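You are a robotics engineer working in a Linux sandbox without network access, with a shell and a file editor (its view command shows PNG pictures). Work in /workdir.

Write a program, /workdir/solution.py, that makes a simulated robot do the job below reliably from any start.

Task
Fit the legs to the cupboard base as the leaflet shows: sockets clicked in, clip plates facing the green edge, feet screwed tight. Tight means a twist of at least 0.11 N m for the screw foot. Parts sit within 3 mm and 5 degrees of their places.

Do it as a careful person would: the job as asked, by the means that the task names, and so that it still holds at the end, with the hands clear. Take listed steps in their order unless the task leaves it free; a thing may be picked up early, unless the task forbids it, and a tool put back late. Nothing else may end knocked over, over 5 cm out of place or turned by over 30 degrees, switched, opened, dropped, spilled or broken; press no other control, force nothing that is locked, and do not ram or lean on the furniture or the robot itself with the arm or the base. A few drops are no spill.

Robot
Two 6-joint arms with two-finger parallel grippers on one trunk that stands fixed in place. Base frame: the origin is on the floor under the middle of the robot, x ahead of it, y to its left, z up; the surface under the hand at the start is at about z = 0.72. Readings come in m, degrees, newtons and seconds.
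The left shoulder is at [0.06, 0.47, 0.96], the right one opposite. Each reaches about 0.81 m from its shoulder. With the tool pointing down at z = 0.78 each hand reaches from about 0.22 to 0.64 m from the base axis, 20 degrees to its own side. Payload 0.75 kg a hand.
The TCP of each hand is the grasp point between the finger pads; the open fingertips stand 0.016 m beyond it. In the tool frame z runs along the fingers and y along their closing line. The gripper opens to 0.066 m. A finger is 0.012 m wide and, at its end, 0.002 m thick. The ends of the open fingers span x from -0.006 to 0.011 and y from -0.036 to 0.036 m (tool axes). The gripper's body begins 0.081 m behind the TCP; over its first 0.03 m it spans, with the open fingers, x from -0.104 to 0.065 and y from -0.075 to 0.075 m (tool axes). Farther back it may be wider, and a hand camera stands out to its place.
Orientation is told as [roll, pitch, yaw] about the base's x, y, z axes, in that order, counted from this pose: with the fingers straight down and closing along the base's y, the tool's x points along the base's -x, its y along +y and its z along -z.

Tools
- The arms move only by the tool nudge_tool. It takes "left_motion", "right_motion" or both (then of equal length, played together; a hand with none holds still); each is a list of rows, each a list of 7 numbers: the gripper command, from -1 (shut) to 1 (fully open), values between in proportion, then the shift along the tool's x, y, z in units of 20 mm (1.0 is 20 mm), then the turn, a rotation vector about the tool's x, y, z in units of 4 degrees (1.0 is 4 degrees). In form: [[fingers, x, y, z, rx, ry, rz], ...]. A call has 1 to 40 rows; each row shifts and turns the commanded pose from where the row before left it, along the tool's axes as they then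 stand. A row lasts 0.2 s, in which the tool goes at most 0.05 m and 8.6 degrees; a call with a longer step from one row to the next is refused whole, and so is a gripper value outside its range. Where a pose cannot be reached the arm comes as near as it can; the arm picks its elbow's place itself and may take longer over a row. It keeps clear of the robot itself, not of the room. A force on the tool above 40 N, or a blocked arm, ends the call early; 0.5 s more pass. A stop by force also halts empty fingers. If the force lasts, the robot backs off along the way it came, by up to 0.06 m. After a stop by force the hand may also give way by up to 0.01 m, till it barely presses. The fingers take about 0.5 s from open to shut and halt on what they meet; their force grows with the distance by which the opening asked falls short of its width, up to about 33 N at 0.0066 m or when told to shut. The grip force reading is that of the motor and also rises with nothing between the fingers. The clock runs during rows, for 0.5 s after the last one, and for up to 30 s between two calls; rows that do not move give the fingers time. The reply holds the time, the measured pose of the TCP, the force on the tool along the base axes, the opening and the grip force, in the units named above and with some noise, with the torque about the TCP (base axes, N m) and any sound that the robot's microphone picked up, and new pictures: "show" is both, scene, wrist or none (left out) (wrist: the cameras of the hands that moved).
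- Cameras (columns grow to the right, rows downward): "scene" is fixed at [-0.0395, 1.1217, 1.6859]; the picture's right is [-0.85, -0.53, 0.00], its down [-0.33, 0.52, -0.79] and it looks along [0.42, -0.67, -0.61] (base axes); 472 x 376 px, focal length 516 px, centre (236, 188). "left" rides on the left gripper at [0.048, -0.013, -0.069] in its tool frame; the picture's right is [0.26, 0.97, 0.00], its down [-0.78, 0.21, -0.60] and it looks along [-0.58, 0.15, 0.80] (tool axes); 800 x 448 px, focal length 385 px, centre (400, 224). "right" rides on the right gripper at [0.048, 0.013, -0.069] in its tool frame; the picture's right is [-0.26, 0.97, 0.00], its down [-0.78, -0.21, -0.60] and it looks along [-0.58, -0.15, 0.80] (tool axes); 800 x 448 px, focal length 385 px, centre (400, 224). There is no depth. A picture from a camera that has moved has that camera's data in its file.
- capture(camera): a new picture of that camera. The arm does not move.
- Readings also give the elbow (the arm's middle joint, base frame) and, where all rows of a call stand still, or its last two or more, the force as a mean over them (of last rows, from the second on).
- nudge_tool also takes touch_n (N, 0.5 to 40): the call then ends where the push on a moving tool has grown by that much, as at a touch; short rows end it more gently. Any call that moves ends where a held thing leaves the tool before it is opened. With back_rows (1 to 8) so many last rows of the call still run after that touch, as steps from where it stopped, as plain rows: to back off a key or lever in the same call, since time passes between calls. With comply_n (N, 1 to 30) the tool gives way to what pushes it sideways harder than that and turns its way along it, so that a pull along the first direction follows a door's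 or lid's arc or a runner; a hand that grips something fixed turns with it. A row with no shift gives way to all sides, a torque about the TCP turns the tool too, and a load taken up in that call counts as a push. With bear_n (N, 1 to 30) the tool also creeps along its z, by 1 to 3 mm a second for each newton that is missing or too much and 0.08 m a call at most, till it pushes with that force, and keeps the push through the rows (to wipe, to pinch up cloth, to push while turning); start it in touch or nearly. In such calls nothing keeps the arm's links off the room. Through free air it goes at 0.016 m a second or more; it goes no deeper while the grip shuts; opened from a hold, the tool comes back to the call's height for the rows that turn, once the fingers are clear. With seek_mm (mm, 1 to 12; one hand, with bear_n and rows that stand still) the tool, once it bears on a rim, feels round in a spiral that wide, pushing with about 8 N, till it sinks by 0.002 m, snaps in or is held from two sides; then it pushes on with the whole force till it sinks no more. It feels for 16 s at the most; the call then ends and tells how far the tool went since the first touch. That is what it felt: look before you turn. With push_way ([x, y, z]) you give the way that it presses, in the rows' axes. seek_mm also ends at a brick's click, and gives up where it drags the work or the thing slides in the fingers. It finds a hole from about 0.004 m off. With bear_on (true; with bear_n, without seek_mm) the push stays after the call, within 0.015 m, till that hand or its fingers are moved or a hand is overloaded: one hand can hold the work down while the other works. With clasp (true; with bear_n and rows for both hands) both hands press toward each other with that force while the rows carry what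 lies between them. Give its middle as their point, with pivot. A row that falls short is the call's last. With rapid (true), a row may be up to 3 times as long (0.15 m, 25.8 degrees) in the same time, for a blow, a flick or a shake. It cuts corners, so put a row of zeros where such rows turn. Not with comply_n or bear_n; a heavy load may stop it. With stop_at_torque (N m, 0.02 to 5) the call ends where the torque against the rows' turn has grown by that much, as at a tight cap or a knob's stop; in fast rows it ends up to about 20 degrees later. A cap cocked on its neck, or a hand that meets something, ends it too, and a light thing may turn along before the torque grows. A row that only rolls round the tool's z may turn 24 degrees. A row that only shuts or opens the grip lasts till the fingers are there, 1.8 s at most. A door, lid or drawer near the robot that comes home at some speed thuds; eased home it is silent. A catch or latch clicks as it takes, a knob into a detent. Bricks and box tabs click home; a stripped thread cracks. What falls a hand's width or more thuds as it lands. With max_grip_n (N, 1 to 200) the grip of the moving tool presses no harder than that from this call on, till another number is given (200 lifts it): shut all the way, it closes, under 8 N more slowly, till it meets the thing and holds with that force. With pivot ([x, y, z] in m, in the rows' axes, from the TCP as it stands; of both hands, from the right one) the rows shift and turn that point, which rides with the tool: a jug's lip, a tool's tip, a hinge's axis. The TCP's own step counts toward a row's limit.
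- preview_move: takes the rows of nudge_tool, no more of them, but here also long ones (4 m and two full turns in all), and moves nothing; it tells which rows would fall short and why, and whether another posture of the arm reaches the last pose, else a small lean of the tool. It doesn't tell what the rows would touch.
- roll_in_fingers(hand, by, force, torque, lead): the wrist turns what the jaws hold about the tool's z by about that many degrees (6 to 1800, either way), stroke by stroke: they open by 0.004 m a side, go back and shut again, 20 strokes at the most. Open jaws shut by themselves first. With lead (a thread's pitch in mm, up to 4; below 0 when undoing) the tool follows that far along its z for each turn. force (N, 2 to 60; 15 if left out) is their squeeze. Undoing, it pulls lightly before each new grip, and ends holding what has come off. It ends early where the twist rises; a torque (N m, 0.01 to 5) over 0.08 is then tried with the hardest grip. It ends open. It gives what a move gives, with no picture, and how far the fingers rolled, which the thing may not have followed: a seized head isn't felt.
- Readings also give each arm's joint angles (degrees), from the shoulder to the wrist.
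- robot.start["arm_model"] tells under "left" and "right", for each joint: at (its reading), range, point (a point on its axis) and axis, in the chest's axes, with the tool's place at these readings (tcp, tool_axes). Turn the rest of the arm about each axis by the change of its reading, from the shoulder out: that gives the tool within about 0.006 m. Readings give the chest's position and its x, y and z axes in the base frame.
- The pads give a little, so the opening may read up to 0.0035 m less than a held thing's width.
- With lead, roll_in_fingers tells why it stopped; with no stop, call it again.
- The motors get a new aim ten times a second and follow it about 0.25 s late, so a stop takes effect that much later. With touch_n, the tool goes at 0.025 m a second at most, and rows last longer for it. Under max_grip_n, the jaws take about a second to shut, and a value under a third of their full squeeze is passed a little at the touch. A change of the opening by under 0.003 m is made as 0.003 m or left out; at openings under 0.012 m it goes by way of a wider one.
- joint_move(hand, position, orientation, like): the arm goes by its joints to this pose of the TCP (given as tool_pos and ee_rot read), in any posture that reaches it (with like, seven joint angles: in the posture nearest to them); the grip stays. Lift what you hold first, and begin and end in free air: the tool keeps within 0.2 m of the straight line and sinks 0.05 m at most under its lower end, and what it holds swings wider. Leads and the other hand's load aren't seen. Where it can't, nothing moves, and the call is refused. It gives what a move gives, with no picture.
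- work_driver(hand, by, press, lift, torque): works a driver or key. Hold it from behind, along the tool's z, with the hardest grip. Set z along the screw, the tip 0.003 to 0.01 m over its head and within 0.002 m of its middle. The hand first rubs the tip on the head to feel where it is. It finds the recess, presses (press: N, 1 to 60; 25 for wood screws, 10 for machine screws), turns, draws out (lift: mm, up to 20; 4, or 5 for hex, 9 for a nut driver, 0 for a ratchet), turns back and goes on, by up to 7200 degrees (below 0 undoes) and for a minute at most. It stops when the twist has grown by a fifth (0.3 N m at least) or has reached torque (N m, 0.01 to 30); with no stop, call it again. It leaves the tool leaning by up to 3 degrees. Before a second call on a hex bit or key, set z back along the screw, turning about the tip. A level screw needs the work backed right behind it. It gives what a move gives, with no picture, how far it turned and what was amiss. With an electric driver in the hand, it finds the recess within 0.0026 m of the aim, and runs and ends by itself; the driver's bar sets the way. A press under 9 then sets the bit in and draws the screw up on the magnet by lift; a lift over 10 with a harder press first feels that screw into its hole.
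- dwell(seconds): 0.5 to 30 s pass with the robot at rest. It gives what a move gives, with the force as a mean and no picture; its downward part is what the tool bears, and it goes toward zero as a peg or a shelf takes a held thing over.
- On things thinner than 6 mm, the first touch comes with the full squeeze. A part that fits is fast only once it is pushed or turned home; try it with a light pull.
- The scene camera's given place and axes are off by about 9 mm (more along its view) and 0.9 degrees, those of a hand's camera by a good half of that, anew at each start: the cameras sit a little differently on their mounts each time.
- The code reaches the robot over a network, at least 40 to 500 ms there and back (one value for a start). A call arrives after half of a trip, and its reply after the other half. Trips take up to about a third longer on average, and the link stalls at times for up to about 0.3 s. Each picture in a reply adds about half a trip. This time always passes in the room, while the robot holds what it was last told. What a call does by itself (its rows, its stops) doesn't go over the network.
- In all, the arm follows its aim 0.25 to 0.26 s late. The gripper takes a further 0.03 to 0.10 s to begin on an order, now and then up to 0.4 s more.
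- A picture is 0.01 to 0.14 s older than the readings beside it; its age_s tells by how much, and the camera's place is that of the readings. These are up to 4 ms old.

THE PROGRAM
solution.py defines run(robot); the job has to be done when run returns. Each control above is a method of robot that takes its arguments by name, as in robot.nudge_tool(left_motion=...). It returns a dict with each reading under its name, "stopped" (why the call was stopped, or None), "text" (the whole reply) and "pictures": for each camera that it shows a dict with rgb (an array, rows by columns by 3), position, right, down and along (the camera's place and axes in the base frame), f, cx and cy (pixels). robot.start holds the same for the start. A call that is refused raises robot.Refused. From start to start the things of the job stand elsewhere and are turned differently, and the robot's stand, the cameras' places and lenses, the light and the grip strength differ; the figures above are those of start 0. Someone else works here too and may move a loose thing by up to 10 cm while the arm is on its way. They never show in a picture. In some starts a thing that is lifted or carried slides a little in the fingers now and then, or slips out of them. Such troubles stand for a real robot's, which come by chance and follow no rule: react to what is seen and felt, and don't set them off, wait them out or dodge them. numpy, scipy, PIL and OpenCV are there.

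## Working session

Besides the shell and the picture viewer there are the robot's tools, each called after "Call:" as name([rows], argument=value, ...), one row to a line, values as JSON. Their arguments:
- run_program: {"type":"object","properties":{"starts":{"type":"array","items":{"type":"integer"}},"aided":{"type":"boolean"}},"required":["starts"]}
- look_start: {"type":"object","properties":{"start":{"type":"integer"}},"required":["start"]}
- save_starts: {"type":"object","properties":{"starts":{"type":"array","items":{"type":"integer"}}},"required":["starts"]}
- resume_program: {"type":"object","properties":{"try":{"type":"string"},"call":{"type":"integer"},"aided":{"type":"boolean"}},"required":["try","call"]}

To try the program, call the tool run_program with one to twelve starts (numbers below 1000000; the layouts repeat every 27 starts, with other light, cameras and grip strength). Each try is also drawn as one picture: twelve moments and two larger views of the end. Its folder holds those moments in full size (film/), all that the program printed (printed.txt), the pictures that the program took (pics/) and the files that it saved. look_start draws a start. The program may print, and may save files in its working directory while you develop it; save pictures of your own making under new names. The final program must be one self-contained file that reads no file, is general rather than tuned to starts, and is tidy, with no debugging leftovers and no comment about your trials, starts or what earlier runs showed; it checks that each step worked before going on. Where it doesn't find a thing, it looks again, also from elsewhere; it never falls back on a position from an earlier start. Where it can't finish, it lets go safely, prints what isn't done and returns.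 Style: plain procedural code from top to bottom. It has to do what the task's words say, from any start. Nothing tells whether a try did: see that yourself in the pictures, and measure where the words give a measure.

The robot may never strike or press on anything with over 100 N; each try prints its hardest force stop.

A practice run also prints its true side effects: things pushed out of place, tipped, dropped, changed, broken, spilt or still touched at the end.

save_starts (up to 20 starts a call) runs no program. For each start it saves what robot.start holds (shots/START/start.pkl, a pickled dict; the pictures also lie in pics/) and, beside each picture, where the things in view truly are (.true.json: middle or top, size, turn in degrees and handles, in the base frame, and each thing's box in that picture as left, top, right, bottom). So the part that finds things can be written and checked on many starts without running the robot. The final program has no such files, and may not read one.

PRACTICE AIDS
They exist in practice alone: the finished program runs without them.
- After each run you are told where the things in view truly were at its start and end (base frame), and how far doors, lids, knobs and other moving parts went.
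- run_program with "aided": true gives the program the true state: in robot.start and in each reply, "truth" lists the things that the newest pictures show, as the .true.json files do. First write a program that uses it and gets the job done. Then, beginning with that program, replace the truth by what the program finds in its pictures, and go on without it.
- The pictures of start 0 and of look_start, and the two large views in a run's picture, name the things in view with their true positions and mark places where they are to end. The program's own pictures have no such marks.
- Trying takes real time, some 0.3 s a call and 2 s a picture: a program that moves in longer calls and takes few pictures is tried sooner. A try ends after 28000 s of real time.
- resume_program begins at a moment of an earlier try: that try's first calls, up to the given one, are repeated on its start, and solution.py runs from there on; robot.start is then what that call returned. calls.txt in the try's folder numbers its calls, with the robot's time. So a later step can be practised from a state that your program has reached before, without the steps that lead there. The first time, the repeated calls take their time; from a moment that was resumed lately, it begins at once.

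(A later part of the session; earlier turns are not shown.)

```bash
cd /workdir; cat src/g_plan.py; cat dev/e5.py dev/dv.py dev/t30.py
```

```text
# ---------------------------------------------------------------- choosing grasps and ways

# For each kind: the height on its axis at which it is gripped, its width there, and the opening that goes round it.
GRIPS = {"socket": (0.034, 0.04, 0.06), "tube": (0.062, 0.032, 0.052), "clip": (0.014, 0.04, 0.06), "foot": (0.04, 0.05, 0.066)}
BACK_OFF = 0.06
MAP_CELL, MAP_CORNER, MAP_SIZE = 0.002, np.array([-0.6, -0.8]), (480, 800)
MARGINS = ((0.01, 0.0), (0.006, 0.7), (0.004, 2.0), (0.0, 8.0))
RELAY_SPOTS = [(-0.03, 0), (-0.09, 0), (0.02, 0), (-0.04, 0.05), (-0.04, -0.05), (-0.215, 0), (-0.215, 0.08), (-0.215, -0.08),
               (-0.215, 0.16), (-0.215, -0.16), (-0.08, 0.21), (-0.08, -0.21)]


def spaced(low, high):
    return np.linspace(low, high, int(np.ceil((high - low) / 0.012)) + 1)


def shell_points(xs, ys, zs):
    points = block(spaced(*xs), spaced(*ys), spaced(*zs))
    return points[((points == points.min(axis=0)) | (points == points.max(axis=0))).any(axis=1)]


BODY_POINTS = np.vstack([shell_points((-0.036, 0.036), (-0.078, 0.078), (-0.12, -0.078)),
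                         shell_points((-0.106, 0.067), (-0.036, 0.036), (-0.14, -0.078)),
                         shell_points((0.032, 0.068), (-0.034, 0.034), (-0.08, -0.06)),
                         shell_points((-0.04, 0.04), (-0.04, 0.04), (-0.23, -0.14))])


def hand_points(opening):
    pieces = finger_pieces(opening)
    blades = [piece[:4] + share * (piece[4:] - piece[:4]) for piece in pieces[::3] for share in np.linspace(0, 1, 14)]
    return np.vstack([BODY_POINTS, *pieces, *blades, *[(blade[:2] + blade[2:]) / 2 for blade in blades]])


def terrain(job, without=None):
    """Maps of how high things stand, widened by several margins. Behind the board and at the robot it keeps well clear."""
    if "bare" not in job:
        points = block(*[MAP_CORNER[i] + MAP_CELL * np.arange(MAP_SIZE[i]) for i in (0, 1)], (0,)).reshape(*MAP_SIZE, 3)
        x, y = points[..., 0], points[..., 1]
        job["bare"] = np.max([ground_under(points), np.minimum(TABLE_Z + 2.2 * (x - 0.165), 0.98),
                              0.79 * ((x > 0.04) & (y < -0.385)), 0.85 * (x < job["left"]["model"][6] + 0.14)], axis=0).astype(np.float32)
    heights = job["bare"].copy()
    pieces = [moved(part["pose"], piece) for part in job["parts"] if part is not without for piece in PIECES[part["kind"]]]
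    for piece in sorted(pieces, key=lambda points: points[:, 2].max()):
        cells = np.round((piece[:, :2] - MAP_CORNER) / MAP_CELL).astype(np.int32)
        cv2.fillConvexPoly(heights, cv2.convexHull(cells[:, ::-1].copy()), float(piece[:, 2].max()))
    return [widened(heights, round(margin / MAP_CELL)) + margin / 4 for margin, _ in MARGINS]


def heights_at(heights, points):
    i, j = np.clip(np.round((points[:, :2] - MAP_CORNER) / MAP_CELL).astype(int), 0, np.array(MAP_SIZE) - 1).T
    return heights[i, j]


def crowding(maps, points):
    """The cost of how near the points come to things; endless where they are inside."""
    for heights, (_, cost) in zip(maps, MARGINS):
        if (points[:, 2] > heights_at(heights, points)).all():
            return cost
    return np.inf


def strain(q):
    """The cost of a posture that is twisted, or near a straight elbow or wrist."""
    if not within_limits(q):
        return np.inf
    elbow, roll, wrist, twist = q[2:] / DEG
    return (roll / 60) ** 2 + (twist / 130) ** 2 + (max(0, 40 - elbow) / 14) ** 2 + (max(0, 35 - wrist) / 12) ** 2


def cheapest(arm, maps, points, tools, rise=0.04):
    """Of several tool poses the one that is easiest to reach and roomiest, with its cost."""
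    best = (np.inf, None)
    costs = [strain(joints_for(arm["model"], tool)) for tool in tools]
    for index in np.argsort(costs):
        cost, tool = costs[index], tools[index]
        if cost >= best[0]:
            break
        if all(within_limits(joints_for(arm["model"], near)) for near in (shift(z=rise) @ tool, tool @ shift(z=-BACK_OFF))):
            cost += crowding(maps, moved(tool, points))
            best = min(best, (cost, tool), key=lambda pair: pair[0])
    return best


def swept_points(kind):
    """The open hand on its way in along the fingers."""
    points = hand_points(GRIPS[kind][2])
    return np.vstack([points - (0, 0, back) for back in (0, BACK_OFF / 2, BACK_OFF)])


def grasps(kind):
    """The tool's poses in a part's frame, each with a cost."""
    if kind == "clip":
        choices = [(toward + side, tilt, higher, (side / 20) ** 2 + (tilt / 15) ** 2 + higher * 400) for toward in (0, 180)
                   for side in (-16, 0, 16) for tilt in (-20, -10, 0, 10, 20) for higher in (0, 0.004)]
    else:
        choices = [(0, tilt, 0, (tilt / 40) ** 2) for tilt in np.arange(-140, 141, 5)]
    return [(shift(z=GRIPS[kind][0] + higher) @ aimed(toward * DEG, tilt * DEG) @ shift(*-PAD), cost)
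            for toward, tilt, higher, cost in choices]


def spun(kind, T, grasp, step=15):
    """The tool's poses for one grasp on a part; round parts can be gripped from any side that keeps the jaws level."""
    if kind == "clip":
        tools = [T @ grasp]
    else:
        T = T @ turn_z(heading(T[2, :2]) - heading(grasp[:3, 1]) + np.pi / 2)
        tools = [T @ turn_z(spin * DEG) @ grasp for spin in (range(0, 360, step) if abs(T[2, 2]) > 0.97 else (0, 180))]
    return [tool for tool in tools if tool[2, 2] < -0.45]


def options(job, maps, kind, T, keys=None):
    """For each hand and grasp with which a part at T can be taken or put: the cost and the tool's pose."""
    found, points, choices = {}, swept_points(kind), grasps(kind)
    for hand, index in product(HANDS, range(len(choices))) if keys is None else keys:
        if length(T[:3, 3] - job[hand]["model"][6:9]) < 0.83:
            cost, tool = cheapest(job[hand], maps, points, spun(kind, T, choices[index][0]))
            if cost < np.inf:
                found[hand, index] = (cost + choices[index][1] / 2, tool)
    return found


def best_link(taking, putting):
    """The cheapest hand and grasp that serves at both ends."""
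    return min(((taking[key][0] + putting[key][0], key) for key in taking if key in putting), default=(np.inf, None))


def relay_poses(job, kind, slant):
    """Free, level places on which a part can be set down."""
    places = []
    for x, y in RELAY_SPOTS:
        if all(length(middle(part)[:2] - (x, y)) > 0.07 for part in job["parts"]):
            for yaw in range(0, 360, 60) if kind == "clip" or slant else (0,):
                T = turn_z(yaw * DEG) @ turn_y(slant * DEG) @ shift(*np.negative(MIDDLES[kind]))
                places.append(shift(x, y, ground_under(np.array([x, y, 0])) - lowest(kind, T)) @ T)
    return places


def plan_move(job, kind, goal):
    """Which loose part to take and how. Where no single grasp brings one to the goal, "relay" is where to set it down first."""
    loose = [part for part in job["parts"] if part["kind"] == kind and part["leg"] is None]
    maps = terrain(job)
    putting = options(job, maps, kind, goal)
    plans = []

    def consider(takings, place, ends, extra):
        for part, taking in zip(loose, takings):
            cost, key = best_link(taking, ends)
            if key:
                plans.append({"cost": cost + extra + 3 * part.get("failures", 0) - 3 * part.get("waiting", 0), "part": part,
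                              "hand": key[0], "grasp": inverse(part["pose"]) @ taking[key][1], "relay": place})

    consider([options(job, terrain(job, part), kind, part["pose"], putting) for part in loose], None, putting, 0)
    if min((plan["cost"] for plan in plans), default=np.inf) > 9:
        takings = [options(job, terrain(job, part), kind, part["pose"]) for part in loose]
        keys = set(putting).union(*takings)
        for slant in [0] + [rest[1] for rest in FALLEN if rest[0] == kind and 60 < rest[1] < 120]:
            for place in relay_poses(job, kind, slant) if not (slant and plans) else ():
                there = options(job, maps, kind, place, keys)
                consider(takings, place, there, 4 + min(best_link(there, putting)[0], 50))
    return min(plans, key=lambda plan: plan["cost"], default=None)


def travel(job, arm, q, stride=0.03, **options):
    """Go to a posture by the lowest way that clears everything."""
    other = job[OTHER[arm["hand"]]]
    if job["parts"] is None:
        return follow(job, arm, [q], **options)
    if not other["parked"] and not job.get("parking"):
        job["parking"] = True
        park(job, other)
        job["parking"] = False
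    points = hand_points(arm["opening"])
    if arm["held"] is not None:
        points = np.vstack([points, moved(arm["held"], np.vstack(PIECES[arm["kind"]]))])
    heights = terrain(job)[0]
    start, end = tool_of(arm), true_tool(arm["model"], q)
    for z in np.arange(0.8, 1.05, 0.02):
        up, down = (in_reach(arm, shift(z=max(z - T[2, 3], 0)) @ T) for T in (start, end))
        passed = np.vstack([moved(true_tool(arm["model"], up + share * (down - up)), points) for share in np.linspace(0, 1, 25)])
        if (passed[:, 2] > heights_at(heights, passed) + 0.025).all():
            break
    path = [up] * bool(z > start[2, 3]) + [down] * bool(z > end[2, 3])
    return follow(job, arm, path + [q], stride, **options)
import pickle, time
np.set_printoptions(suppress=True, linewidth=250, precision=2)
def say(*a):
    with open('say.txt','a') as f: print(*a,file=f)
SURVEY_LOOKS=[((-0.14,0.27),0.33,-35,0),((0.05,0.25),0.3,-25,5),((-0.14,0.25),0.33,45,0),((0.04,0.24),0.3,40,5),((-0.17,0.05),0.33,35,0),((-0.17,0.05),0.33,-25,-8),((-0.14,-0.15),0.36,-10,20)]
def run(robot):
    job={'robot':robot,'reply':robot.start}
    for h in HANDS: job[h]=new_arm(robot.start,h)
    yb=[t for t in robot.start['truth'] if 'panel' in t['name']][0]['centre'][1]
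    truth=[]; _send=send
    def grab(job,arm,rows,**o):
        r=_send(job,arm,rows,**o)
        for t in r.get('truth') or []:
            if t['centre'] not in [u['centre'] for u in truth]: truth.append(t)
        return r
    globals()['send']=grab
    park(job,job['left']); out=[]
    for h in ('right','left'):
        arm=job[h]; t0=time.process_time(); views=find_panel(job,arm)
        say(h,len(views),'cpu %.1f'%(time.process_time()-t0),np.array([s['misfit'] for s in arm['sightings']]),arm['model'][:6]/DEG,(arm['model'][6:9]-SHOULDERS[h]+[.54,yb,0])*1e3,arm['model'][9:12]*1e3,arm['model'][12:]/DEG,'fingers' in arm)
        for p,d,turn,tilt in SURVEY_LOOKS: views+=look(job,arm,(p[0],p[1]*SIDE[h],.77),d,turn,tilt)
        park(job,arm); out+=views
    for v in out: v['raw']=np.clip(v.pop('rgb'),0,255).astype('uint8'); v.pop('grey'); v.pop('blue')
    pickle.dump(dict(views=out,truth=truth,yb=yb,left=job['left'],right=job['right']),open('survey.pkl','wb')); say('t',job['reply']['t'])
import sys, glob, pickle, json, time
_src = ''.join(open(f).read() for f in sorted(glob.glob('/workdir/src/[a-w]_*.py')))
exec(compile(_src, 'src', 'exec'))
from scipy.optimize import least_squares
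np.set_printoptions(suppress=True, linewidth=220, precision=3)
def read_tool(l, h): return shift(*SHOULDERS[h]) @ forward(read_joints(l, h))
def draw(view, at, col, im=None):
    im = np.clip(view['rgb'],0,255).astype('uint8').copy() if im is None else im
    for u in at:
        if abs(u).max() < 3000: cv2.circle(im, tuple(np.round(u*8).astype(int)), 5, col, -1, cv2.LINE_AA, 3)
    return im
def sheet(ims, cols=2, f='/workdir/pics/m1.png', flip=True, scale=1):
    ims = [i[::-1, ::-1] if flip else i for i in ims]
    H = max(i.shape[0] for i in ims); W = max(i.shape[1] for i in ims)
    out = np.zeros((H*((len(ims)+cols-1)//cols), W*cols, 3), 'uint8')
    for k, i in enumerate(ims): out[k//cols*H:k//cols*H+i.shape[0], k%cols*W:k%cols*W+i.shape[1]] = i
    if scale != 1: out = cv2.resize(out, None, fx=scale, fy=scale, interpolation=cv2.INTER_AREA if scale < 1 else cv2.INTER_CUBIC)
    cv2.imwrite(f, out[..., ::-1])
def offline_cal(L, h, yb, tags=('panel',)):
    """calibrate one arm from logged pictures, the panel's place being known"""
    mount = np.mean([to_step(inverse(read_tool(l, h)) @ picture_pose(l['pictures'][h])) for l in L if h in l['pictures'] and h+'_ee_rot' in l], axis=0); mount = from_step(mount)
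    m0 = np.zeros(18); m0[6:9] = SHOULDERS[h] - [0.54, yb, 0]
    sig = np.r_[np.full(6, .06), .003, .003, .002, np.full(3, .005), np.full(3, .01), np.full(3, .001)]
    m = m0.copy(); obs = []
    for rep in range(2):
      obs = []
      for l in L:
        if l.get('tag') not in tags or h not in l['pictures'] or h+'_ee_rot' not in l: continue
        q = read_joints(l, h); best = None
        for a, b in ([(0, 0)] if (obs or rep) else [(a, b) for a in (-4, 0, 4) for b in (-4, 0, 4)]):
            C = true_camera(m, mount, q) @ from_step([0, 0, 0, a*DEG, b*DEG, 0]); v = new_view(l['pictures'][h], C)
            v['hidden'] = cv2.dilate((v['rgb'].max(2) < 0).astype('uint8'), np.ones((5, 5)))
            f = fit([v], C, inverse(C), panel_outline, spread_of(.01, .05), (24, 16, 10, 6, 3, 2, 2) if not rep else (6, 3, 2, 2))
            if best is None or f['on_edge'] > best['on_edge']: best = f; best['C'] = inverse(f['pose']) @ C
        if best['on_edge'] < 120: continue
        W = np.linalg.cholesky(np.linalg.inv(np.linalg.inv(best['known']+np.eye(6)) + spread_of(.0003, .0007))).T
        obs.append((q, best['C'], W))
        def res(x): return np.concatenate([W @ to_step(inverse(C) @ true_camera(x, mount, q)) for q, C, W in obs] + [(x-m0)/sig])
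        if not rep: m = least_squares(res, m, x_scale=sig).x
      s = least_squares(res, m, x_scale=sig, loss='soft_l1'); m = s.x
    print(h, len(obs), 'chi', np.sqrt(np.mean(s.fun[:-18]**2)).round(2), np.degrees(m[:6]).round(1), ((m[6:12]-m0[6:12])*1e3).round(1), np.degrees(m[12:]).round(2))
    return m, mount
def load_survey(s, run='012'):
    S=pickle.load(open(f'/workdir/runs/{run}_start{s}/survey.pkl','rb'))
    for v in S['views']:
        v['rgb']=v['raw'].astype(np.float32); v['grey']=v['rgb'].mean(2); v['blue']=np.ascontiguousarray(v['rgb'][...,2])
    K={'leg tube':'tube','leg socket':'socket','screw foot':'foot','plinth clip':'clip'}
    S['things']=[(K[t['name']],np.array(t['centre'])-[.54,S['yb'],0],t['yaw'],t['tilt']) for t in S['truth'] if t['name'] in K]
    return S
def recal(s):
    import os
    f=f'/workdir/dev/cache/{s}.pkl'; S=load_survey(s)
    if os.path.exists(f): S.update(pickle.load(open(f,'rb')))
    else:
        for h in HANDS:
            arm=S[h]; views=[v for v in S['views'] if v['hand']==h]
            if len(views)<10: continue
            arm['model']=arm['guess'].copy(); arm['sightings']=[]; arm.pop('fingers'); calibrate(arm,views[:8])
            for v in views[8:]: sight({'parts':[]},arm,v)
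            print(h[0],np.array([x['misfit'] for x in arm['sightings']]).round().astype(int),end=' ')
        os.makedirs('/workdir/dev/cache',exist_ok=True); pickle.dump({h:S[h] for h in HANDS},open(f,'wb'))
    for v in S['views']: renew(S[v['hand']],v)
    return S
HALF={'socket':.021,'tube':.0425,'foot':.023}
ALL=(0,1,3,4,5,8,12,18,22,23,24,26)
import dv
from dv import *
def truth_parts(S):
    parts=[]
    for k,c,y,t in S['things']:
        if k=='clip': T=shift(*c)@turn_y(-t*DEG)@turn_z((y-90)*DEG)@shift(-.0065,0,-.013)
        elif t: T=shift(*c)@turn_y(-np.sign(-y)*t*DEG)@shift(z=-.0425)
        else: T=shift(*c)@shift(z=-HALF[k])
        parts.append(dict(kind=k,pose=T,leg=None))
    return parts
SEAT={'socket':-.01,'tube':.004,'clip':.032,'foot':.066}
for s in [int(a) for a in sys.argv[1:]] or ALL:
    S=recal(s); job={'parts':truth_parts(S),'left':S['left'],'right':S['right']}; t0=time.time(); out=[]
    for kind in ('socket','tube','clip','foot'):
        for leg in (2,3) if kind=='clip' else range(4):
            goal=shift(*HOLES[leg])@shift(z=SEAT[kind])@turn_z(np.pi)
            for n in range(4):
                p=plan_move(job,kind,goal)
                if p is None: out.append(f'{kind[0]}{leg}:NONE'); break
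                tool=p['part']['pose']@p['grasp']; q=joints_for(job[p['hand']]['model'],tool)/DEG
                out.append(f"{kind[0]}{leg}{p['hand'][0]} c{p['cost']:.0f} t{np.arccos(-p['grasp'][2,2])/DEG:.0f} q{q[3]:.0f},{q[4]:.0f},{q[5]:.0f}"+(f" >{(p['relay'][:2,3]*1e3).round().astype(int)}" if p['relay'] is not None else ';'))
                if p['relay'] is None: p['part'].update(pose=goal,leg=leg); break
                p['part'].update(pose=p['relay'],waiting=1)
    print(s,S['yb'],'%.0fs'%(time.time()-t0),*out)
```

```bash
cd /workdir; cat dev/exp.py; echo ------; cat dev/e3.py; echo -----; cat dev/e4.py; ls runs; cat dev/pp.sh dev/m2.py
```

```text
# ---- experiment helpers
import pickle, time
np.set_printoptions(suppress=True, linewidth=250, precision=2)
LOG=[]
def say(*a):
    with open('say.txt','a') as f: print(*a,file=f)
def extra(r): return [l for l in r['text'].split('\n') if not l.startswith(('t:','left_','right_','chest','left joints','right joints'))]
_send=send
def send(job,arm,rows,**o):
    r=_send(job,arm,rows,**o); h=arm['hand']
    LOG.append(dict(r,hand=h,model=arm['model'].copy(),mount=arm['mount'],tag=job.get('tag'),held=arm['held'],aim=arm['aim']))
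    for t in r.get('truth') or []: job.setdefault('truth',{})
    if job.get('loud',True): say(len(LOG),job.get('tag'),h[0],'t%.1f'%r['t'],'n%d'%len(rows),(tool_of(arm)[:3,3]*1e3).round(1),'F',r[h+'_wrist_force'],'M',r[h+'_moment'],'w',r[h+'_grip_width'],r[h+'_grip_force'],{k:v for k,v in o.items() if k!='show'} or '',r['stopped'] or '',extra(r) or '')
    return r
def true_things(job,r=None):
    r=r or job['reply']; out=[]
    for t in r.get('truth') or []:
        k={'leg tube':'tube','leg socket':'socket','screw foot':'foot','plinth clip':'clip'}.get(t['name'])
        if k: out.append((k,np.array(t['centre'])-[.54,job['yb'],0],t['yaw'],t['tilt']))
    return out
def tell(job,kind,near):
    c=[t for t in true_things(job) if t[0]==kind]
    if c:
        t=min(c,key=lambda t:length(t[1][:2]-near[:2])); say('   TRUE',kind,(t[1]*1e3).round(),t[2],t[3]); return t
def azim(arm,p): return heading(np.array(p)-arm['model'][6:9])
def go(job,arm,T,**o): return follow(job,arm,[joints_for(arm['model'],T)],**o)
def park(job,arm): follow(job,arm,[backward(shift(.2,0,.03)@aimed(0,0))])
def prelude(robot,hands=HANDS):
    job={'robot':robot,'reply':robot.start}
    job['yb']=yb=[t for t in robot.start['truth'] if 'panel' in t['name']][0]['centre'][1]
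    for h in HANDS: job[h]=new_arm(robot.start,h); job[h]['model'][6:9]-=[.54,yb,0]
    job['loud']=False; job['all']=true_things(job)
    for h in ('right','left'):
        arm=job[h]; views=[]
        if h in hands:
            for az,tilt,d,c in ((0,5,.27,(-.03,0)),(35,20,.22,(0,0)),(-30,12,.24,(-.02,0)),(10,35,.24,(0.03,0)),(-15,20,.17,(-.03,0)),(0,-5,.28,(-.1,0)),(20,30,.13,(-.03,0))):
                R=aimed(azim(arm,[0,0,0])+az*DEG*(1 if h=='left' else -1),tilt*DEG); C=R@arm['mount']
                T=shift(*(np.r_[c,PANEL_Z]-C[:3,2]*(d+.08)-C[:3,3]))@R; q=joints_for(arm['model'],T)
                if (q<JOINT_LOW).any() or (q>JOINT_HIGH).any(): say('skip',q/DEG); continue
                follow(job,arm,[q],rest=2,show='wrist'); views.append(view_from(job,arm))
                job['all']+=[t for t in true_things(job) if all(length(t[1]-u[1])>.005 for u in job['all'])]
            t0=time.process_time(); ok=calibrate(arm,views)
            say(h,ok,'cpu %.1f'%(time.process_time()-t0),np.array([s['misfit'] for s in arm['sightings']]),arm['model'][:6]/DEG,(arm['model']-arm['guess'])[6:12]*1e3,arm['model'][12:]/DEG,'fingers' in arm)
        park(job,arm)
    job['loud']=True
    return job
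def finish():
    pickle.dump(LOG,open('log.pkl','wb'))
def resumed(robot,name,yb):
    job={'robot':robot,'reply':robot.start,'yb':yb,'loud':True}; L=pickle.load(open(f'/workdir/runs/{name}/log.pkl','rb'))
    for h in HANDS:
        l=[l for l in L if l['hand']==h][-1]; q=read_joints(robot.start,h)
        job[h]={"hand":h,"q":q,"aim":q.copy(),"play":np.zeros((6,2)),"play_doubt":np.tile(np.diag([0.5, 0.15])**2,(6,1,1)),"grip":1.0,"opening":.066,"mount":l['mount'],"model":l['model'],"sightings":[],"held":None}
        job[h]['aim']=q-resting_error(job[h],q,np.zeros(6))
    return job
def still(job,arm,n=1,**o): return send(job,arm,[[arm['grip'],0,0,0,0,0,0]]*n,**o)
def down(arm): return (tool_of(arm)[:3,:3].T@[0,0,-1.]).tolist()
def tells(job,near):
    say('   TRUE',*[(t[0],(t[1]*1e3).round(),t[2],t[3]) for t in true_things(job) if length(t[1][:2]-near[:2])<.04])
_follow=follow
def follow(job,arm,path,**o):
    q0=arm['q'].copy(); r=_follow(job,arm,path,**o)
    if job.get('loud',True) and job.get('joints',True): say('      q',(arm['q']/DEG).round(1),'move',(arm['q']-q0)/DEG,'miss',(arm['q']-path[-1])/DEG,'dq',(arm['q']-arm['aim'])/DEG)
    return r
------
def dark_outline(kind):
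    def outline(view,T):
        p,o=silhouette(view,T,PIECES[kind]); return p,o,np.ones(len(p))
    return outline
def measure_held(job,arm,kind):
    v=view_from(job,arm); T=tool_of(arm); v['hidden']=cv2.dilate(paint(v,T,finger_pieces(arm['opening'])),np.ones((7,7)))
    f=fit([v],T,arm['held'],dark_outline(kind),spread_of(.003,5*DEG),(14,8,4,2,2)); arm['held']=inverse(T)@f['pose']
    say('   held step',f['step']*[1e3,1e3,1e3,57.3,57.3,57.3],f['on_edge'],f['in_sight'],'middle',moved(f['pose'],[0,0,{'socket':.021,'tube':.0425,'foot':.023}[kind]])*1e3,'lean %.1f'%(lean(f['pose'])/DEG))
def pick(job,arm,kind,P,h,tilt,az=None):
    job['tag']='pick'; p=P+[0,0,h]; R=aimed(azim(arm,p) if az is None else az,tilt); T=shift(*p)@R@shift(-.0025)
    go(job,arm,shift(z=.96-p[2])@T); follow(job,arm,straight(arm,shift(z=.05)@T),stride=.025); follow(job,arm,straight(arm,shift(z=.03)@T),stride=.008)
    settle(job,arm,shift(z=.03)@T,within=2*MM,tries=3)
    follow(job,arm,straight(arm,T),stride=.006); settle(job,arm,T,within=1.5*MM,tries=1)
    set_fingers(job,arm,0); T=tool_of(arm); arm['held']=inverse(T)@shift(*P)
    follow(job,arm,straight(arm,shift(z=.03)@T),stride=.006); follow(job,arm,straight(arm,shift(z=.96-p[2])@T),stride=.025)
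def tool_for(arm,base,az=None):
    G=inverse(arm['held']); az=azim(arm,base) if az is None else az
    return shift(*base)@turn_z(az-heading(G[:3,1])+np.pi/2)@G
def put(job,arm,kind,base,depth,off=(0,0,0),forces=(6,12,18,24,30)):
    job['tag']='put'; T=tool_for(arm,base+off)
    go(job,arm,shift(z=.96-T[2,3])@T); follow(job,arm,straight(arm,shift(z=.04)@T),stride=.025); follow(job,arm,straight(arm,shift(z=.02)@T),stride=.008,rest=1,show='wrist')
    measure_held(job,arm,kind); tell(job,kind,base); T=tool_for(arm,base+off); tip=arm['held'][:3,3]
    follow(job,arm,straight(arm,shift(z=.005)@T),stride=.004); settle(job,arm,shift(z=.005)@T,tip,within=.8*MM,tries=4)
    def rep(): say('   tip',(moved(tool_of(arm),tip)-base)*1e3,'lean %.1f'%(lean(tool_of(arm)@arm['held'])/DEG))
    rep(); job['tag']='in'
    follow(job,arm,straight(arm,shift(z=-depth)@T,shift(z=.005)@T),stride=.004,learn=False,show='wrist'); rep(); tell(job,kind,base)
    job['tag']='press'; extra_aim=np.zeros(6)
    for F in forces:
        z=moved(tool_of(arm),tip)[2]-base[2]; here=joints_for(arm['model'],shift(z=z)@T); nxt=joints_for(arm['model'],shift(z=z-.001)@T)
        dev=arm['q']-here; extra_aim-=.6*dev*[1,0,1,1,1,1]
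        aim=nxt-resting_error(arm,nxt,np.array([0,1,0,0,0,0]))+push_offsets(arm,tip,F)+extra_aim
        r=aim_at(job,arm,aim,show='wrist'); rep(); tell(job,kind,base); say('      F',F,'dev',(arm['q']-joints_for(arm['model'],shift(z=moved(tool_of(arm),tip)[2]-base[2])@T))/DEG,'dq',(arm['q']-arm['aim'])/DEG)
        if 'snap' in r['text'] or r['stopped']: break
    aim_at(job,arm,arm['q']-resting_error(arm,arm['q'],np.zeros(6))); rep()
def leave(job,arm,kind,base):
    job['tag']='leave'; set_fingers(job,arm,.066); T=tool_of(arm); arm['held']=None
    follow(job,arm,straight(arm,shift(z=.04)@T),stride=.008,learn=False,show='wrist'); tell(job,kind,base);  follow(job,arm,straight(arm,shift(z=.96-T[2,3])@T),learn=False)
def run(robot):
    job=prelude(robot,('left',)); L,Rr=job['left'],job['right']
    try:
        case={.11:0,.01:1,-.04:2,-.09:3}[round(job['yb'],2)]; tilt=(30,15,25,25)[case]*DEG; base=HOLES[(1,3,3,3)[case]]
        off=np.array([(0,0,0),(0,0,0),(0,.0015,0),(0.002,0,0)][case])
        pick(job,L,'socket',np.array([.025,.205,.74]),.040,tilt); put(job,L,'socket',base,.008,off); leave(job,L,'socket',base)
        tubes=[t for t in job['all'] if t[0]=='tube' and t[3]==0]; t=min(tubes,key=lambda t:t[1][0])[1]
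        pick(job,L,'tube',t-[0,0,.0425],.070,tilt,az=azim(L,t)+(.5 if case==0 else 0)); put(job,L,'tube',base+[0,0,.032],.026,off)
        job['tag']='pull'; T=tool_of(L); follow(job,L,straight(L,shift(z=.006)@T),stride=.003,learn=False,show='wrist'); tells(job,base)
        follow(job,L,straight(L,T),stride=.003,learn=False,show='wrist'); tells(job,base)
        leave(job,L,'tube',base)
    finally: finish()
-----
def run(robot):
    job=resumed(robot,'008_start2',.01); L,Rr=job['left'],job['right']; base=HOLES[3]; job['joints']=False
    try:
        follow(job,Rr,straight(Rr,shift(z=.06)@tool_of(Rr))); park(job,Rr)
        p=base+[0,0,.114]; T=shift(*p)@aimed(azim(L,p),0)
        go(job,L,shift(z=.07)@T); follow(job,L,straight(L,shift(z=.03)@T),stride=.01); settle(job,L,shift(z=.03)@T,within=1.*MM,tries=3)
        follow(job,L,straight(L,T),stride=.005); settle(job,L,T,within=.7*MM,tries=4); still(job,L,show='wrist'); tells(job,base)
        def roll(a,**o):
            aim=L['aim'].copy(); aim[5]+=a*DEG; aims=[L['aim']+(aim-L['aim'])*s for s in np.linspace(0,1,2+int(abs(a)/15))]
            send(job,L,rows_for(aims,[L['grip']]*len(aims)),**o); L['aim']=aim
        roll(-90)
        for F in (0,0,4,4,8,8,15,15,22,22,22,22):
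            job['tag']='F%d'%F; job['loud']=False
            set_fingers(job,L,0); a0=L['aim'].copy()
            if F: aim_at(job,L,L['q']-resting_error(L,L['q'],np.array([0,1,0,0,0,0]))+push_offsets(L,[0,0,0],F)); L['aim'][5]=L['aim'][5]
            job['loud']=True; roll(180,show='wrist'); tells(job,base); job['loud']=False
            aim_at(job,L,L['q']-resting_error(L,L['q'],np.zeros(6))); set_fingers(job,L,.066); roll(-180)
            T=shift(*p)@aimed(azim(L,p),0)@turn_z(-90*DEG); settle(job,L,T,within=1*MM,tries=3)
    finally: finish()
002_start1
004_start0
005_start1
006_start0
006_start5
006_start7
007_start3
007_start7
008_start0
008_start2
008_start3
008_start5
009_start2
010_start0
010_start2
010_start3
010_start5
011_start2
012_start0
012_start1
012_start12
012_start18
012_start22
012_start23
012_start24
012_start26
012_start3
012_start4
012_start5
012_start8
sed -n '/ put /,$p' /workdir/runs/$1/say.txt | grep -vE "^      q| pick | leave | put " | sed -E 's/ M \[[^]]*\]//; s/ t[0-9.]+ n[0-9]+//; s/ dq \[[^]]*\]//' | tr '\n' ' ' | sed -E 's/ +/ /g; s/ ([0-9]+ (press|in|pull|[a-z]+) [lr] )/\n\1/g; s/held step/\nheld step/g' | cut -c1-${2:-270}; echo
import sys
from dv import *
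ims=[]
for a in sys.argv[1:]:
    if not a.isdigit(): L=pickle.load(open(f'/workdir/runs/{a}/log.pkl','rb')); continue
    l=L[int(a)-1]
    for c,p in l['pictures'].items():
        im=(255*(np.asarray(p['rgb'])/255.)**.6).astype('uint8'); im=np.ascontiguousarray(im[::-1,::-1] if c!='scene' else im)
        cv2.putText(im,f"{a} {c} {l.get('tag')}",(5,15),0,.5,(255,0,255)); ims.append(im)
sheet(ims,flip=False)
```

View /workdir/start0/pics/000_scene.png

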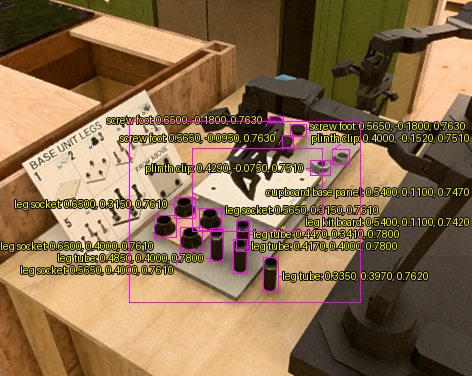

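```bash
cd /workdir/dev; python - <<'E'
import pickle
L=pickle.load(open('/workdir/runs/008_start2/log.pkl','rb'))
print([(i+1,l['tag']) for i,l in enumerate(L) if l['pictures']])
E
cat ../runs/008_start2/say.txt | grep -v "^      q" | cut -c1-220 | head -90
```

```text
[(1, None), (2, None), (3, None), (4, None), (5, None), (7, None), (8, None), (9, None), (10, None), (11, None), (14, 'pick'), (16, 'pick'), (17, 'pick'), (18, 'pick'), (26, 'put'), (27, 'press'), (30, 'leave'), (33, 'pick'), (36, 'pick'), (37, 'pick'), (38, 'pick'), (42, 'put'), (43, 'press'), (46, 'leave'), (50, 'pick'), (58, 'pick'), (59, 'pick'), (60, 'pick'), (70, 'put'), (71, 'press'), (72, 'press'), (75, 'leave')]
skip [ 52.87  55.15  11.23   2.59 128.46   9.22]
right True cpu 0.3 [ 4.26 20.77  5.17  9.58  8.73] [-0.78  0.17  0.57  1.45  0.1  -1.75] [-0.22  1.08  1.93 -0.1  -5.37 -6.58] [-0.01 -0.24  0.14  0.   -0.05  0.03] True
skip [-51.64  54.6   11.23  -2.61 129.01  -9.24]
left True cpu 0.3 [3.18 3.59 5.75 0.68 5.02] [ 0.43 -0.2  -0.02 -1.9  -0.6  -0.8 ] [-1.29  1.65  0.05  2.14 -4.27  9.93] [-0.    0.41  0.42 -0.02  0.02 -0.01] True
13 pick l t45.5 n15 [ 28.5 205.7 961.1] F [-9.9, 4.7, -3.1] M [-0.06, -0.08, -0.01] w 0.066 0.0   
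14 pick l t49.7 n17 [ 27.8 202.  813.3] F [1.0, -1.2, 2.3] M [0.04, 0.12, 0.03] w 0.066 0.0   
15 pick l t52.3 n8 [ 26.9 203.4 781.8] F [0.9, 0.5, 3.5] M [0.07, 0.15, 0.04] w 0.066 0.1   
16 pick l t54.0 n1 [ 26.3 203.3 780.3] F [-5.3, 3.5, 3.5] M [-0.16, -0.16, -0.01] w 0.0389 32.7   
17 pick l t56.8 n9 [ 27.2 202.5 816.9] F [1.3, -1.2, -4.6] M [-0.01, -0.15, 0.0] w 0.0389 33.4   
18 pick l t60.9 n16 [ 25.8 203.9 961.7] F [0.9, 0.2, -3.1] M [-0.08, -0.13, 0.0] w 0.0389 32.4   
19 put l t63.0 n6 [-92.9  88.5 961.4] F [6.9, -7.5, 0.4] M [0.14, 0.12, 0.0] w 0.0389 33.2   
20 put l t67.0 n16 [-95.1  86.5 810.6] F [0.8, -0.9, 3.2] M [0.12, 0.13, -0.01] w 0.0389 32.5   
21 put l t68.7 n4 [-96.1  87.6 797. ] F [-5.3, 4.9, 2.0] M [0.09, 0.08, 0.02] w 0.0389 33.3   
22 put l t69.7 n1 [-94.   85.  800.3] F [0.4, 0.5, -4.4] M [0.01, -0.02, 0.02] w 0.0389 32.3   
23 put l t70.8 n1 [-91.7  85.4 802.9] F [4.6, -5.2, -2.6] M [0.03, 0.1, 0.03] w 0.0389 32.9   
24 put l t71.8 n1 [-92.3  85.5 801.4] F [1.4, -1.4, 1.8] M [0.09, 0.1, 0.02] w 0.0389 33.1   
25 put l t72.8 n1 [-93.7  85.6 799.6] F [0.8, -0.6, 0.8] M [-0.05, -0.02, 0.02] w 0.0389 32.8   
26 put l t73.8 n1 [-94.   85.7 799.3] F [0.4, -1.1, 1.3] M [-0.1, -0.05, 0.03] w 0.0389 32.8   
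   TRUE socket [-95.  86. 781.] -107.0 0
   tip [ 1.25 -0.28  3.05]
27 press l t81.6 n5 [-93.8  86.1 782.7] F [-2.3, 1.3, 1.7] M [-0.28, -0.07, -0.02] w 0.0386 32.5 {'push_way': [0.2612635863455241, -0.004327217418396018, 0.9652577964664616], 'bear_n': 25, 'seek_mm': 4} stopped in row 5 
   TRUE socket [-96.  88. 767.] -108.0 0
   tip [  1.88   0.02 -13.57]
28 leave l t82.7 n1 [-93.9  86.1 782.8] F [-2.7, 0.7, -0.6] M [-0.21, -0.04, -0.01] w 0.0386 32.8   
29 leave l t84.0 n1 [-93.1  85.5 783. ] F [3.5, -2.8, -0.7] M [0.12, 0.1, 0.0] w 0.0658 0.2   
30 leave l t86.8 n10 [-94.5  86.2 818.6] F [-0.6, 0.2, -3.5] M [-0.08, -0.12, -0.02] w 0.0658 0.0   
   TRUE socket [-96.  88. 767.] -108.0 0
31 leave l t90.7 n15 [-92.5  85.9 954.3] F [-0.5, 0.1, -3.4] M [-0.12, -0.07, 0.0] w 0.0658 0.1   
32 pick l t92.5 n5 [-207.4  104.4  956.6] F [4.7, -5.3, 0.1] M [0.14, 0.03, 0.02] w 0.0658 0.0   
33 pick l t96.4 n15 [-212.9  106.1  818.7] F [0.9, -0.6, 2.8] M [0.13, 0.07, 0.0] w 0.0658 0.1   
34 pick l t98.5 n6 [-211.3  106.2  791.2] F [-0.4, -1.1, 2.2] M [0.18, 0.05, -0.02] w 0.0658 0.0   
35 pick l t99.5 n1 [-211.2  104.8  793.6] F [3.4, -5.3, -3.6] M [0.11, 0.1, 0.0] w 0.0658 0.0   
36 pick l t101.2 n1 [-211.1  105.   794.1] F [1.9, -3.4, -0.1] M [-0.1, -0.06, 0.02] w 0.0308 32.8   
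37 pick l t104.0 n9 [-212.   105.4  822.7] F [-0.7, 0.0, -4.8] M [-0.15, -0.08, 0.04] w 0.0308 32.8   
38 pick l t107.9 n15 [-210.9  106.5  959.5] F [0.2, -0.3, -4.9] M [-0.1, -0.1, -0.01] w 0.0308 33.1   
39 put l t109.9 n5 [-91.7  88.2 958.6] F [-6.2, 5.4, -2.1] M [-0.17, -0.04, 0.0] w 0.0308 32.7   
40 put l t112.5 n9 [-93.2  85.2 876.8] F [0.8, -0.2, 2.0] M [0.1, 0.11, -0.06] w 0.0308 32.7   
41 put l t114.1 n4 [-92.3  86.4 865.2] F [-1.0, 1.1, 1.8] M [0.15, 0.05, -0.01] w 0.0308 32.6   
42 put l t115.1 n1 [-92.4  86.5 864.9] F [-2.2, 0.9, 1.4] M [0.1, 0.02, 0.02] w 0.0308 32.6   
   TRUE tube [-95.  89. 833.] 103.0 1
   tip [0.92 0.62 2.37]
43 press l t119.3 n5 [-88.7  82.  836. ] F [-3.9, 4.2, 3.0] M [-0.19, -0.15, 0.01] w 0.0308 32.8 {'push_way': [0.2594047144209525, 0.004789873988931291, 0.9657568282147191], 'bear_n': 25, 'seek_mm': 4} stopped in row 5 (
   TRUE tube [-93.  85. 805.] 103.0 6
   tip [  6.46  -6.37 -26.63]
44 leave l t120.5 n1 [-89.   82.1 836.1] F [-3.4, 3.1, -0.5] M [-0.25, -0.17, 0.03] w 0.0308 33.5   
45 leave l t121.7 n1 [-88.5  81.6 836.2] F [3.2, -2.6, 0.6] M [0.09, 0.12, -0.02] w 0.0658 0.1   
46 leave l t124.5 n10 [-88.7  82.6 870.9] F [-0.8, -0.5, -2.5] M [-0.04, -0.08, -0.05] w 0.0658 0.1   
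   TRUE tube [-95.  87. 804.] 103.0 2
47 leave l t127.3 n9 [-88.7  82.2 954.8] F [0.0, -0.4, -3.9] M [-0.08, -0.11, 0.0] w 0.0658 0.0   
48 leave l t131.7 n18 [-278.3  456.9  985.6] F [4.9, -0.8, 1.3] M [-0.02, -0.16, -0.02] w 0.0658 0.1   
49 pick r t135.7 n16 [  25.8 -204.6  958.3] F [-5.9, -2.8, -0.3] M [-0.12, 0.17, -0.01] w 0.066 0.1   
50 pick r t139.7 n16 [  25.7 -199.7  814.2] F [1.6, 1.0, 2.7] M [-0.11, 0.17, 0.04] w 0.066 0.1   
51 pick r t141.9 n6 [  24.2 -197.3  784.9] F [-5.6, -2.1, 3.1] M [-0.11, 0.18, 0.05] w 0.066 0.0   
52 pick r t143.1 n1 [  26.4 -196.5  790.9] F [6.5, 3.7, -4.8] M [-0.02, 0.0, 0.02] w 0.066 0.0   
53 pick r t144.1 n1 [  25.6 -200.5  786.6] F [0.6, 0.6, 2.5] M [0.1, -0.07, -0.02] w 0.066 0.1   
54 pick r t145.1 n1 [  25.5 -202.8  784.6] F [-0.3, -0.1, 1.7] M [0.06, -0.05, -0.03] w 0.066 0.1   
55 pick r t146.2 n1 [  27.9 -203.4  784.9] F [-4.9, -2.3, 3.3] M [-0.03, 0.18, -0.04] w 0.066 0.0   
56 pick r t147.3 n1 [  28.1 -203.6  786.5] F [6.1, 4.2, -4.9] M [-0.05, 0.1, -0.03] w 0.066 0.1   
57 pick r t148.2 n1 [  26.  -201.9  785.3] F [-0.2, 0.9, 2.8] M [0.04, -0.18, 0.01] w 0.066 0.1   
58 pick r t149.9 n1 [  25.3 -201.7  783.9] F [0.2, -0.6, 5.0] M [-0.13, 0.16, -0.03] w 0.0467 32.8   
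59 pick r t152.7 n9 [  25.7 -202.8  812.9] F [4.6, 3.6, -5.1] M [0.09, -0.16, 0.04] w 0.0467 33.3   
60 pick r t156.8 n16 [  24.6 -202.3  960.6] F [-0.6, 0.6, -5.6] M [0.04, -0.19, 0.01] w 0.0467 33.0   
61 put r t160.2 n12 [-89.1  86.9 958.8] F [-7.2, -11.0, -1.7] M [-0.02, -0.06, -0.04] w 0.0467 33.2   
62 put r t162.2 n6 [-95.6  92.9 904. ] F [2.2, 2.4, 2.2] M [-0.19, 0.11, -0.02] w 0.0467 32.5   
63 put r t163.8 n4 [-93.5  89.8 894.1] F [0.3, 0.4, 1.4] M [-0.18, 0.08, 0.0] w 0.0467 32.8   
64 put r t164.8 n1 [-96.4  92.  892.6] F [1.6, 3.1, 2.3] M [-0.2, 0.05, -0.02] w 0.0467 32.5   
65 put r t165.8 n1 [-95.7  89.2 891.2] F [-4.2, -5.2, -2.1] M [0.12, -0.14, 0.0] w 0.0467 33.0   
66 put r t167.0 n1 [-92.   87.9 891.9] F [7.3, 11.0, -0.4] M [-0.14, 0.15, -0.03] w 0.0467 33.3   
67 put r t168.0 n1 [-93.3  93.4 900.1] F [-0.9, -1.9, -3.6] M [0.1, -0.09, 0.02] w 0.0467 32.9   
68 put r t169.0 n1 [-95.1  92.5 894. ] F [4.5, 8.7, 5.7] M [-0.19, 0.19, -0.01] w 0.0467 32.3   
69 put r t170.0 n1 [-91.8  88.1 893.2] F [2.2, 2.4, -1.5] M [0.18, -0.06, 0.0] w 0.0467 32.9   
70 put r t171.1 n1 [-92.1  86.9 892.9] F [0.8, 1.0, -1.9] M [0.2, -0.07, 0.01] w 0.0467 32.7   
   TRUE foot [-94.  82. 869.] -61.0 3
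   tip [ 6.63 -5.47  4.16]
71 press r t190.8 n5 [-90.9  92.4 876.6] F [-1.9, -4.1, 8.3] M [-0.1, 0.07, 0.0] w 0.0458 28.9 {'push_way': [0.6368173085834377, 0.04957902086039857, 0.7694190250956047], 'bear_n': 6, 'seek_mm': 4}  ['the right tool went
   TRUE foot [-95.  87. 854.] -59.0 1
   tip [  8.87   1.59 -12.16]
72 press r t192.8 n5 [-90.3  94.3 876.3] F [1.6, 0.6, 11.7] M [-0.41, 0.22, -0.04] w 0.0458 29.7 {'push_way': [0.6697531756953657, 0.04766634394563332, 0.7410523620506376], 'bear_n': 12}  
   TRUE foot [-94.  88. 854.] -59.0 1
   tip [  9.85   4.03 -12.47]
73 leave r t193.9 n1 [-90.3  94.5 876.2] F [0.4, 0.2, 12.6] M [-0.33, 0.21, -0.03] w 0.0458 29.3   
74 leave r t196.0 n1 [-89.3  95.1 877. ] F [2.0, 2.1, 0.5] M [-0.2, 0.14, -0.01] w 0.0655 0.0   ["right hand out of reach, approached as far as the arm can: row 1 (row 1: the arm can't take that pose from this posture; s
75 leave r t198.8 n10 [-96.6  87.4 877.8] F [0.1, 0.5, -4.2] M [0.11, -0.13, 0.01] w 0.0655 0.1   
   TRUE foot [-96.  88. 854.] -59.0 0
76 leave r t201.6 n9 [-95.7  89.8 917.8] F [-5.3, -7.7, -0.9] M [0.11, -0.02, 0.0] w 0.0655 0.1   
```

```bash
cd /workdir/dev; python m2.py 008_start2 14 26 42 70 33 50
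```

```text
(no output)
```

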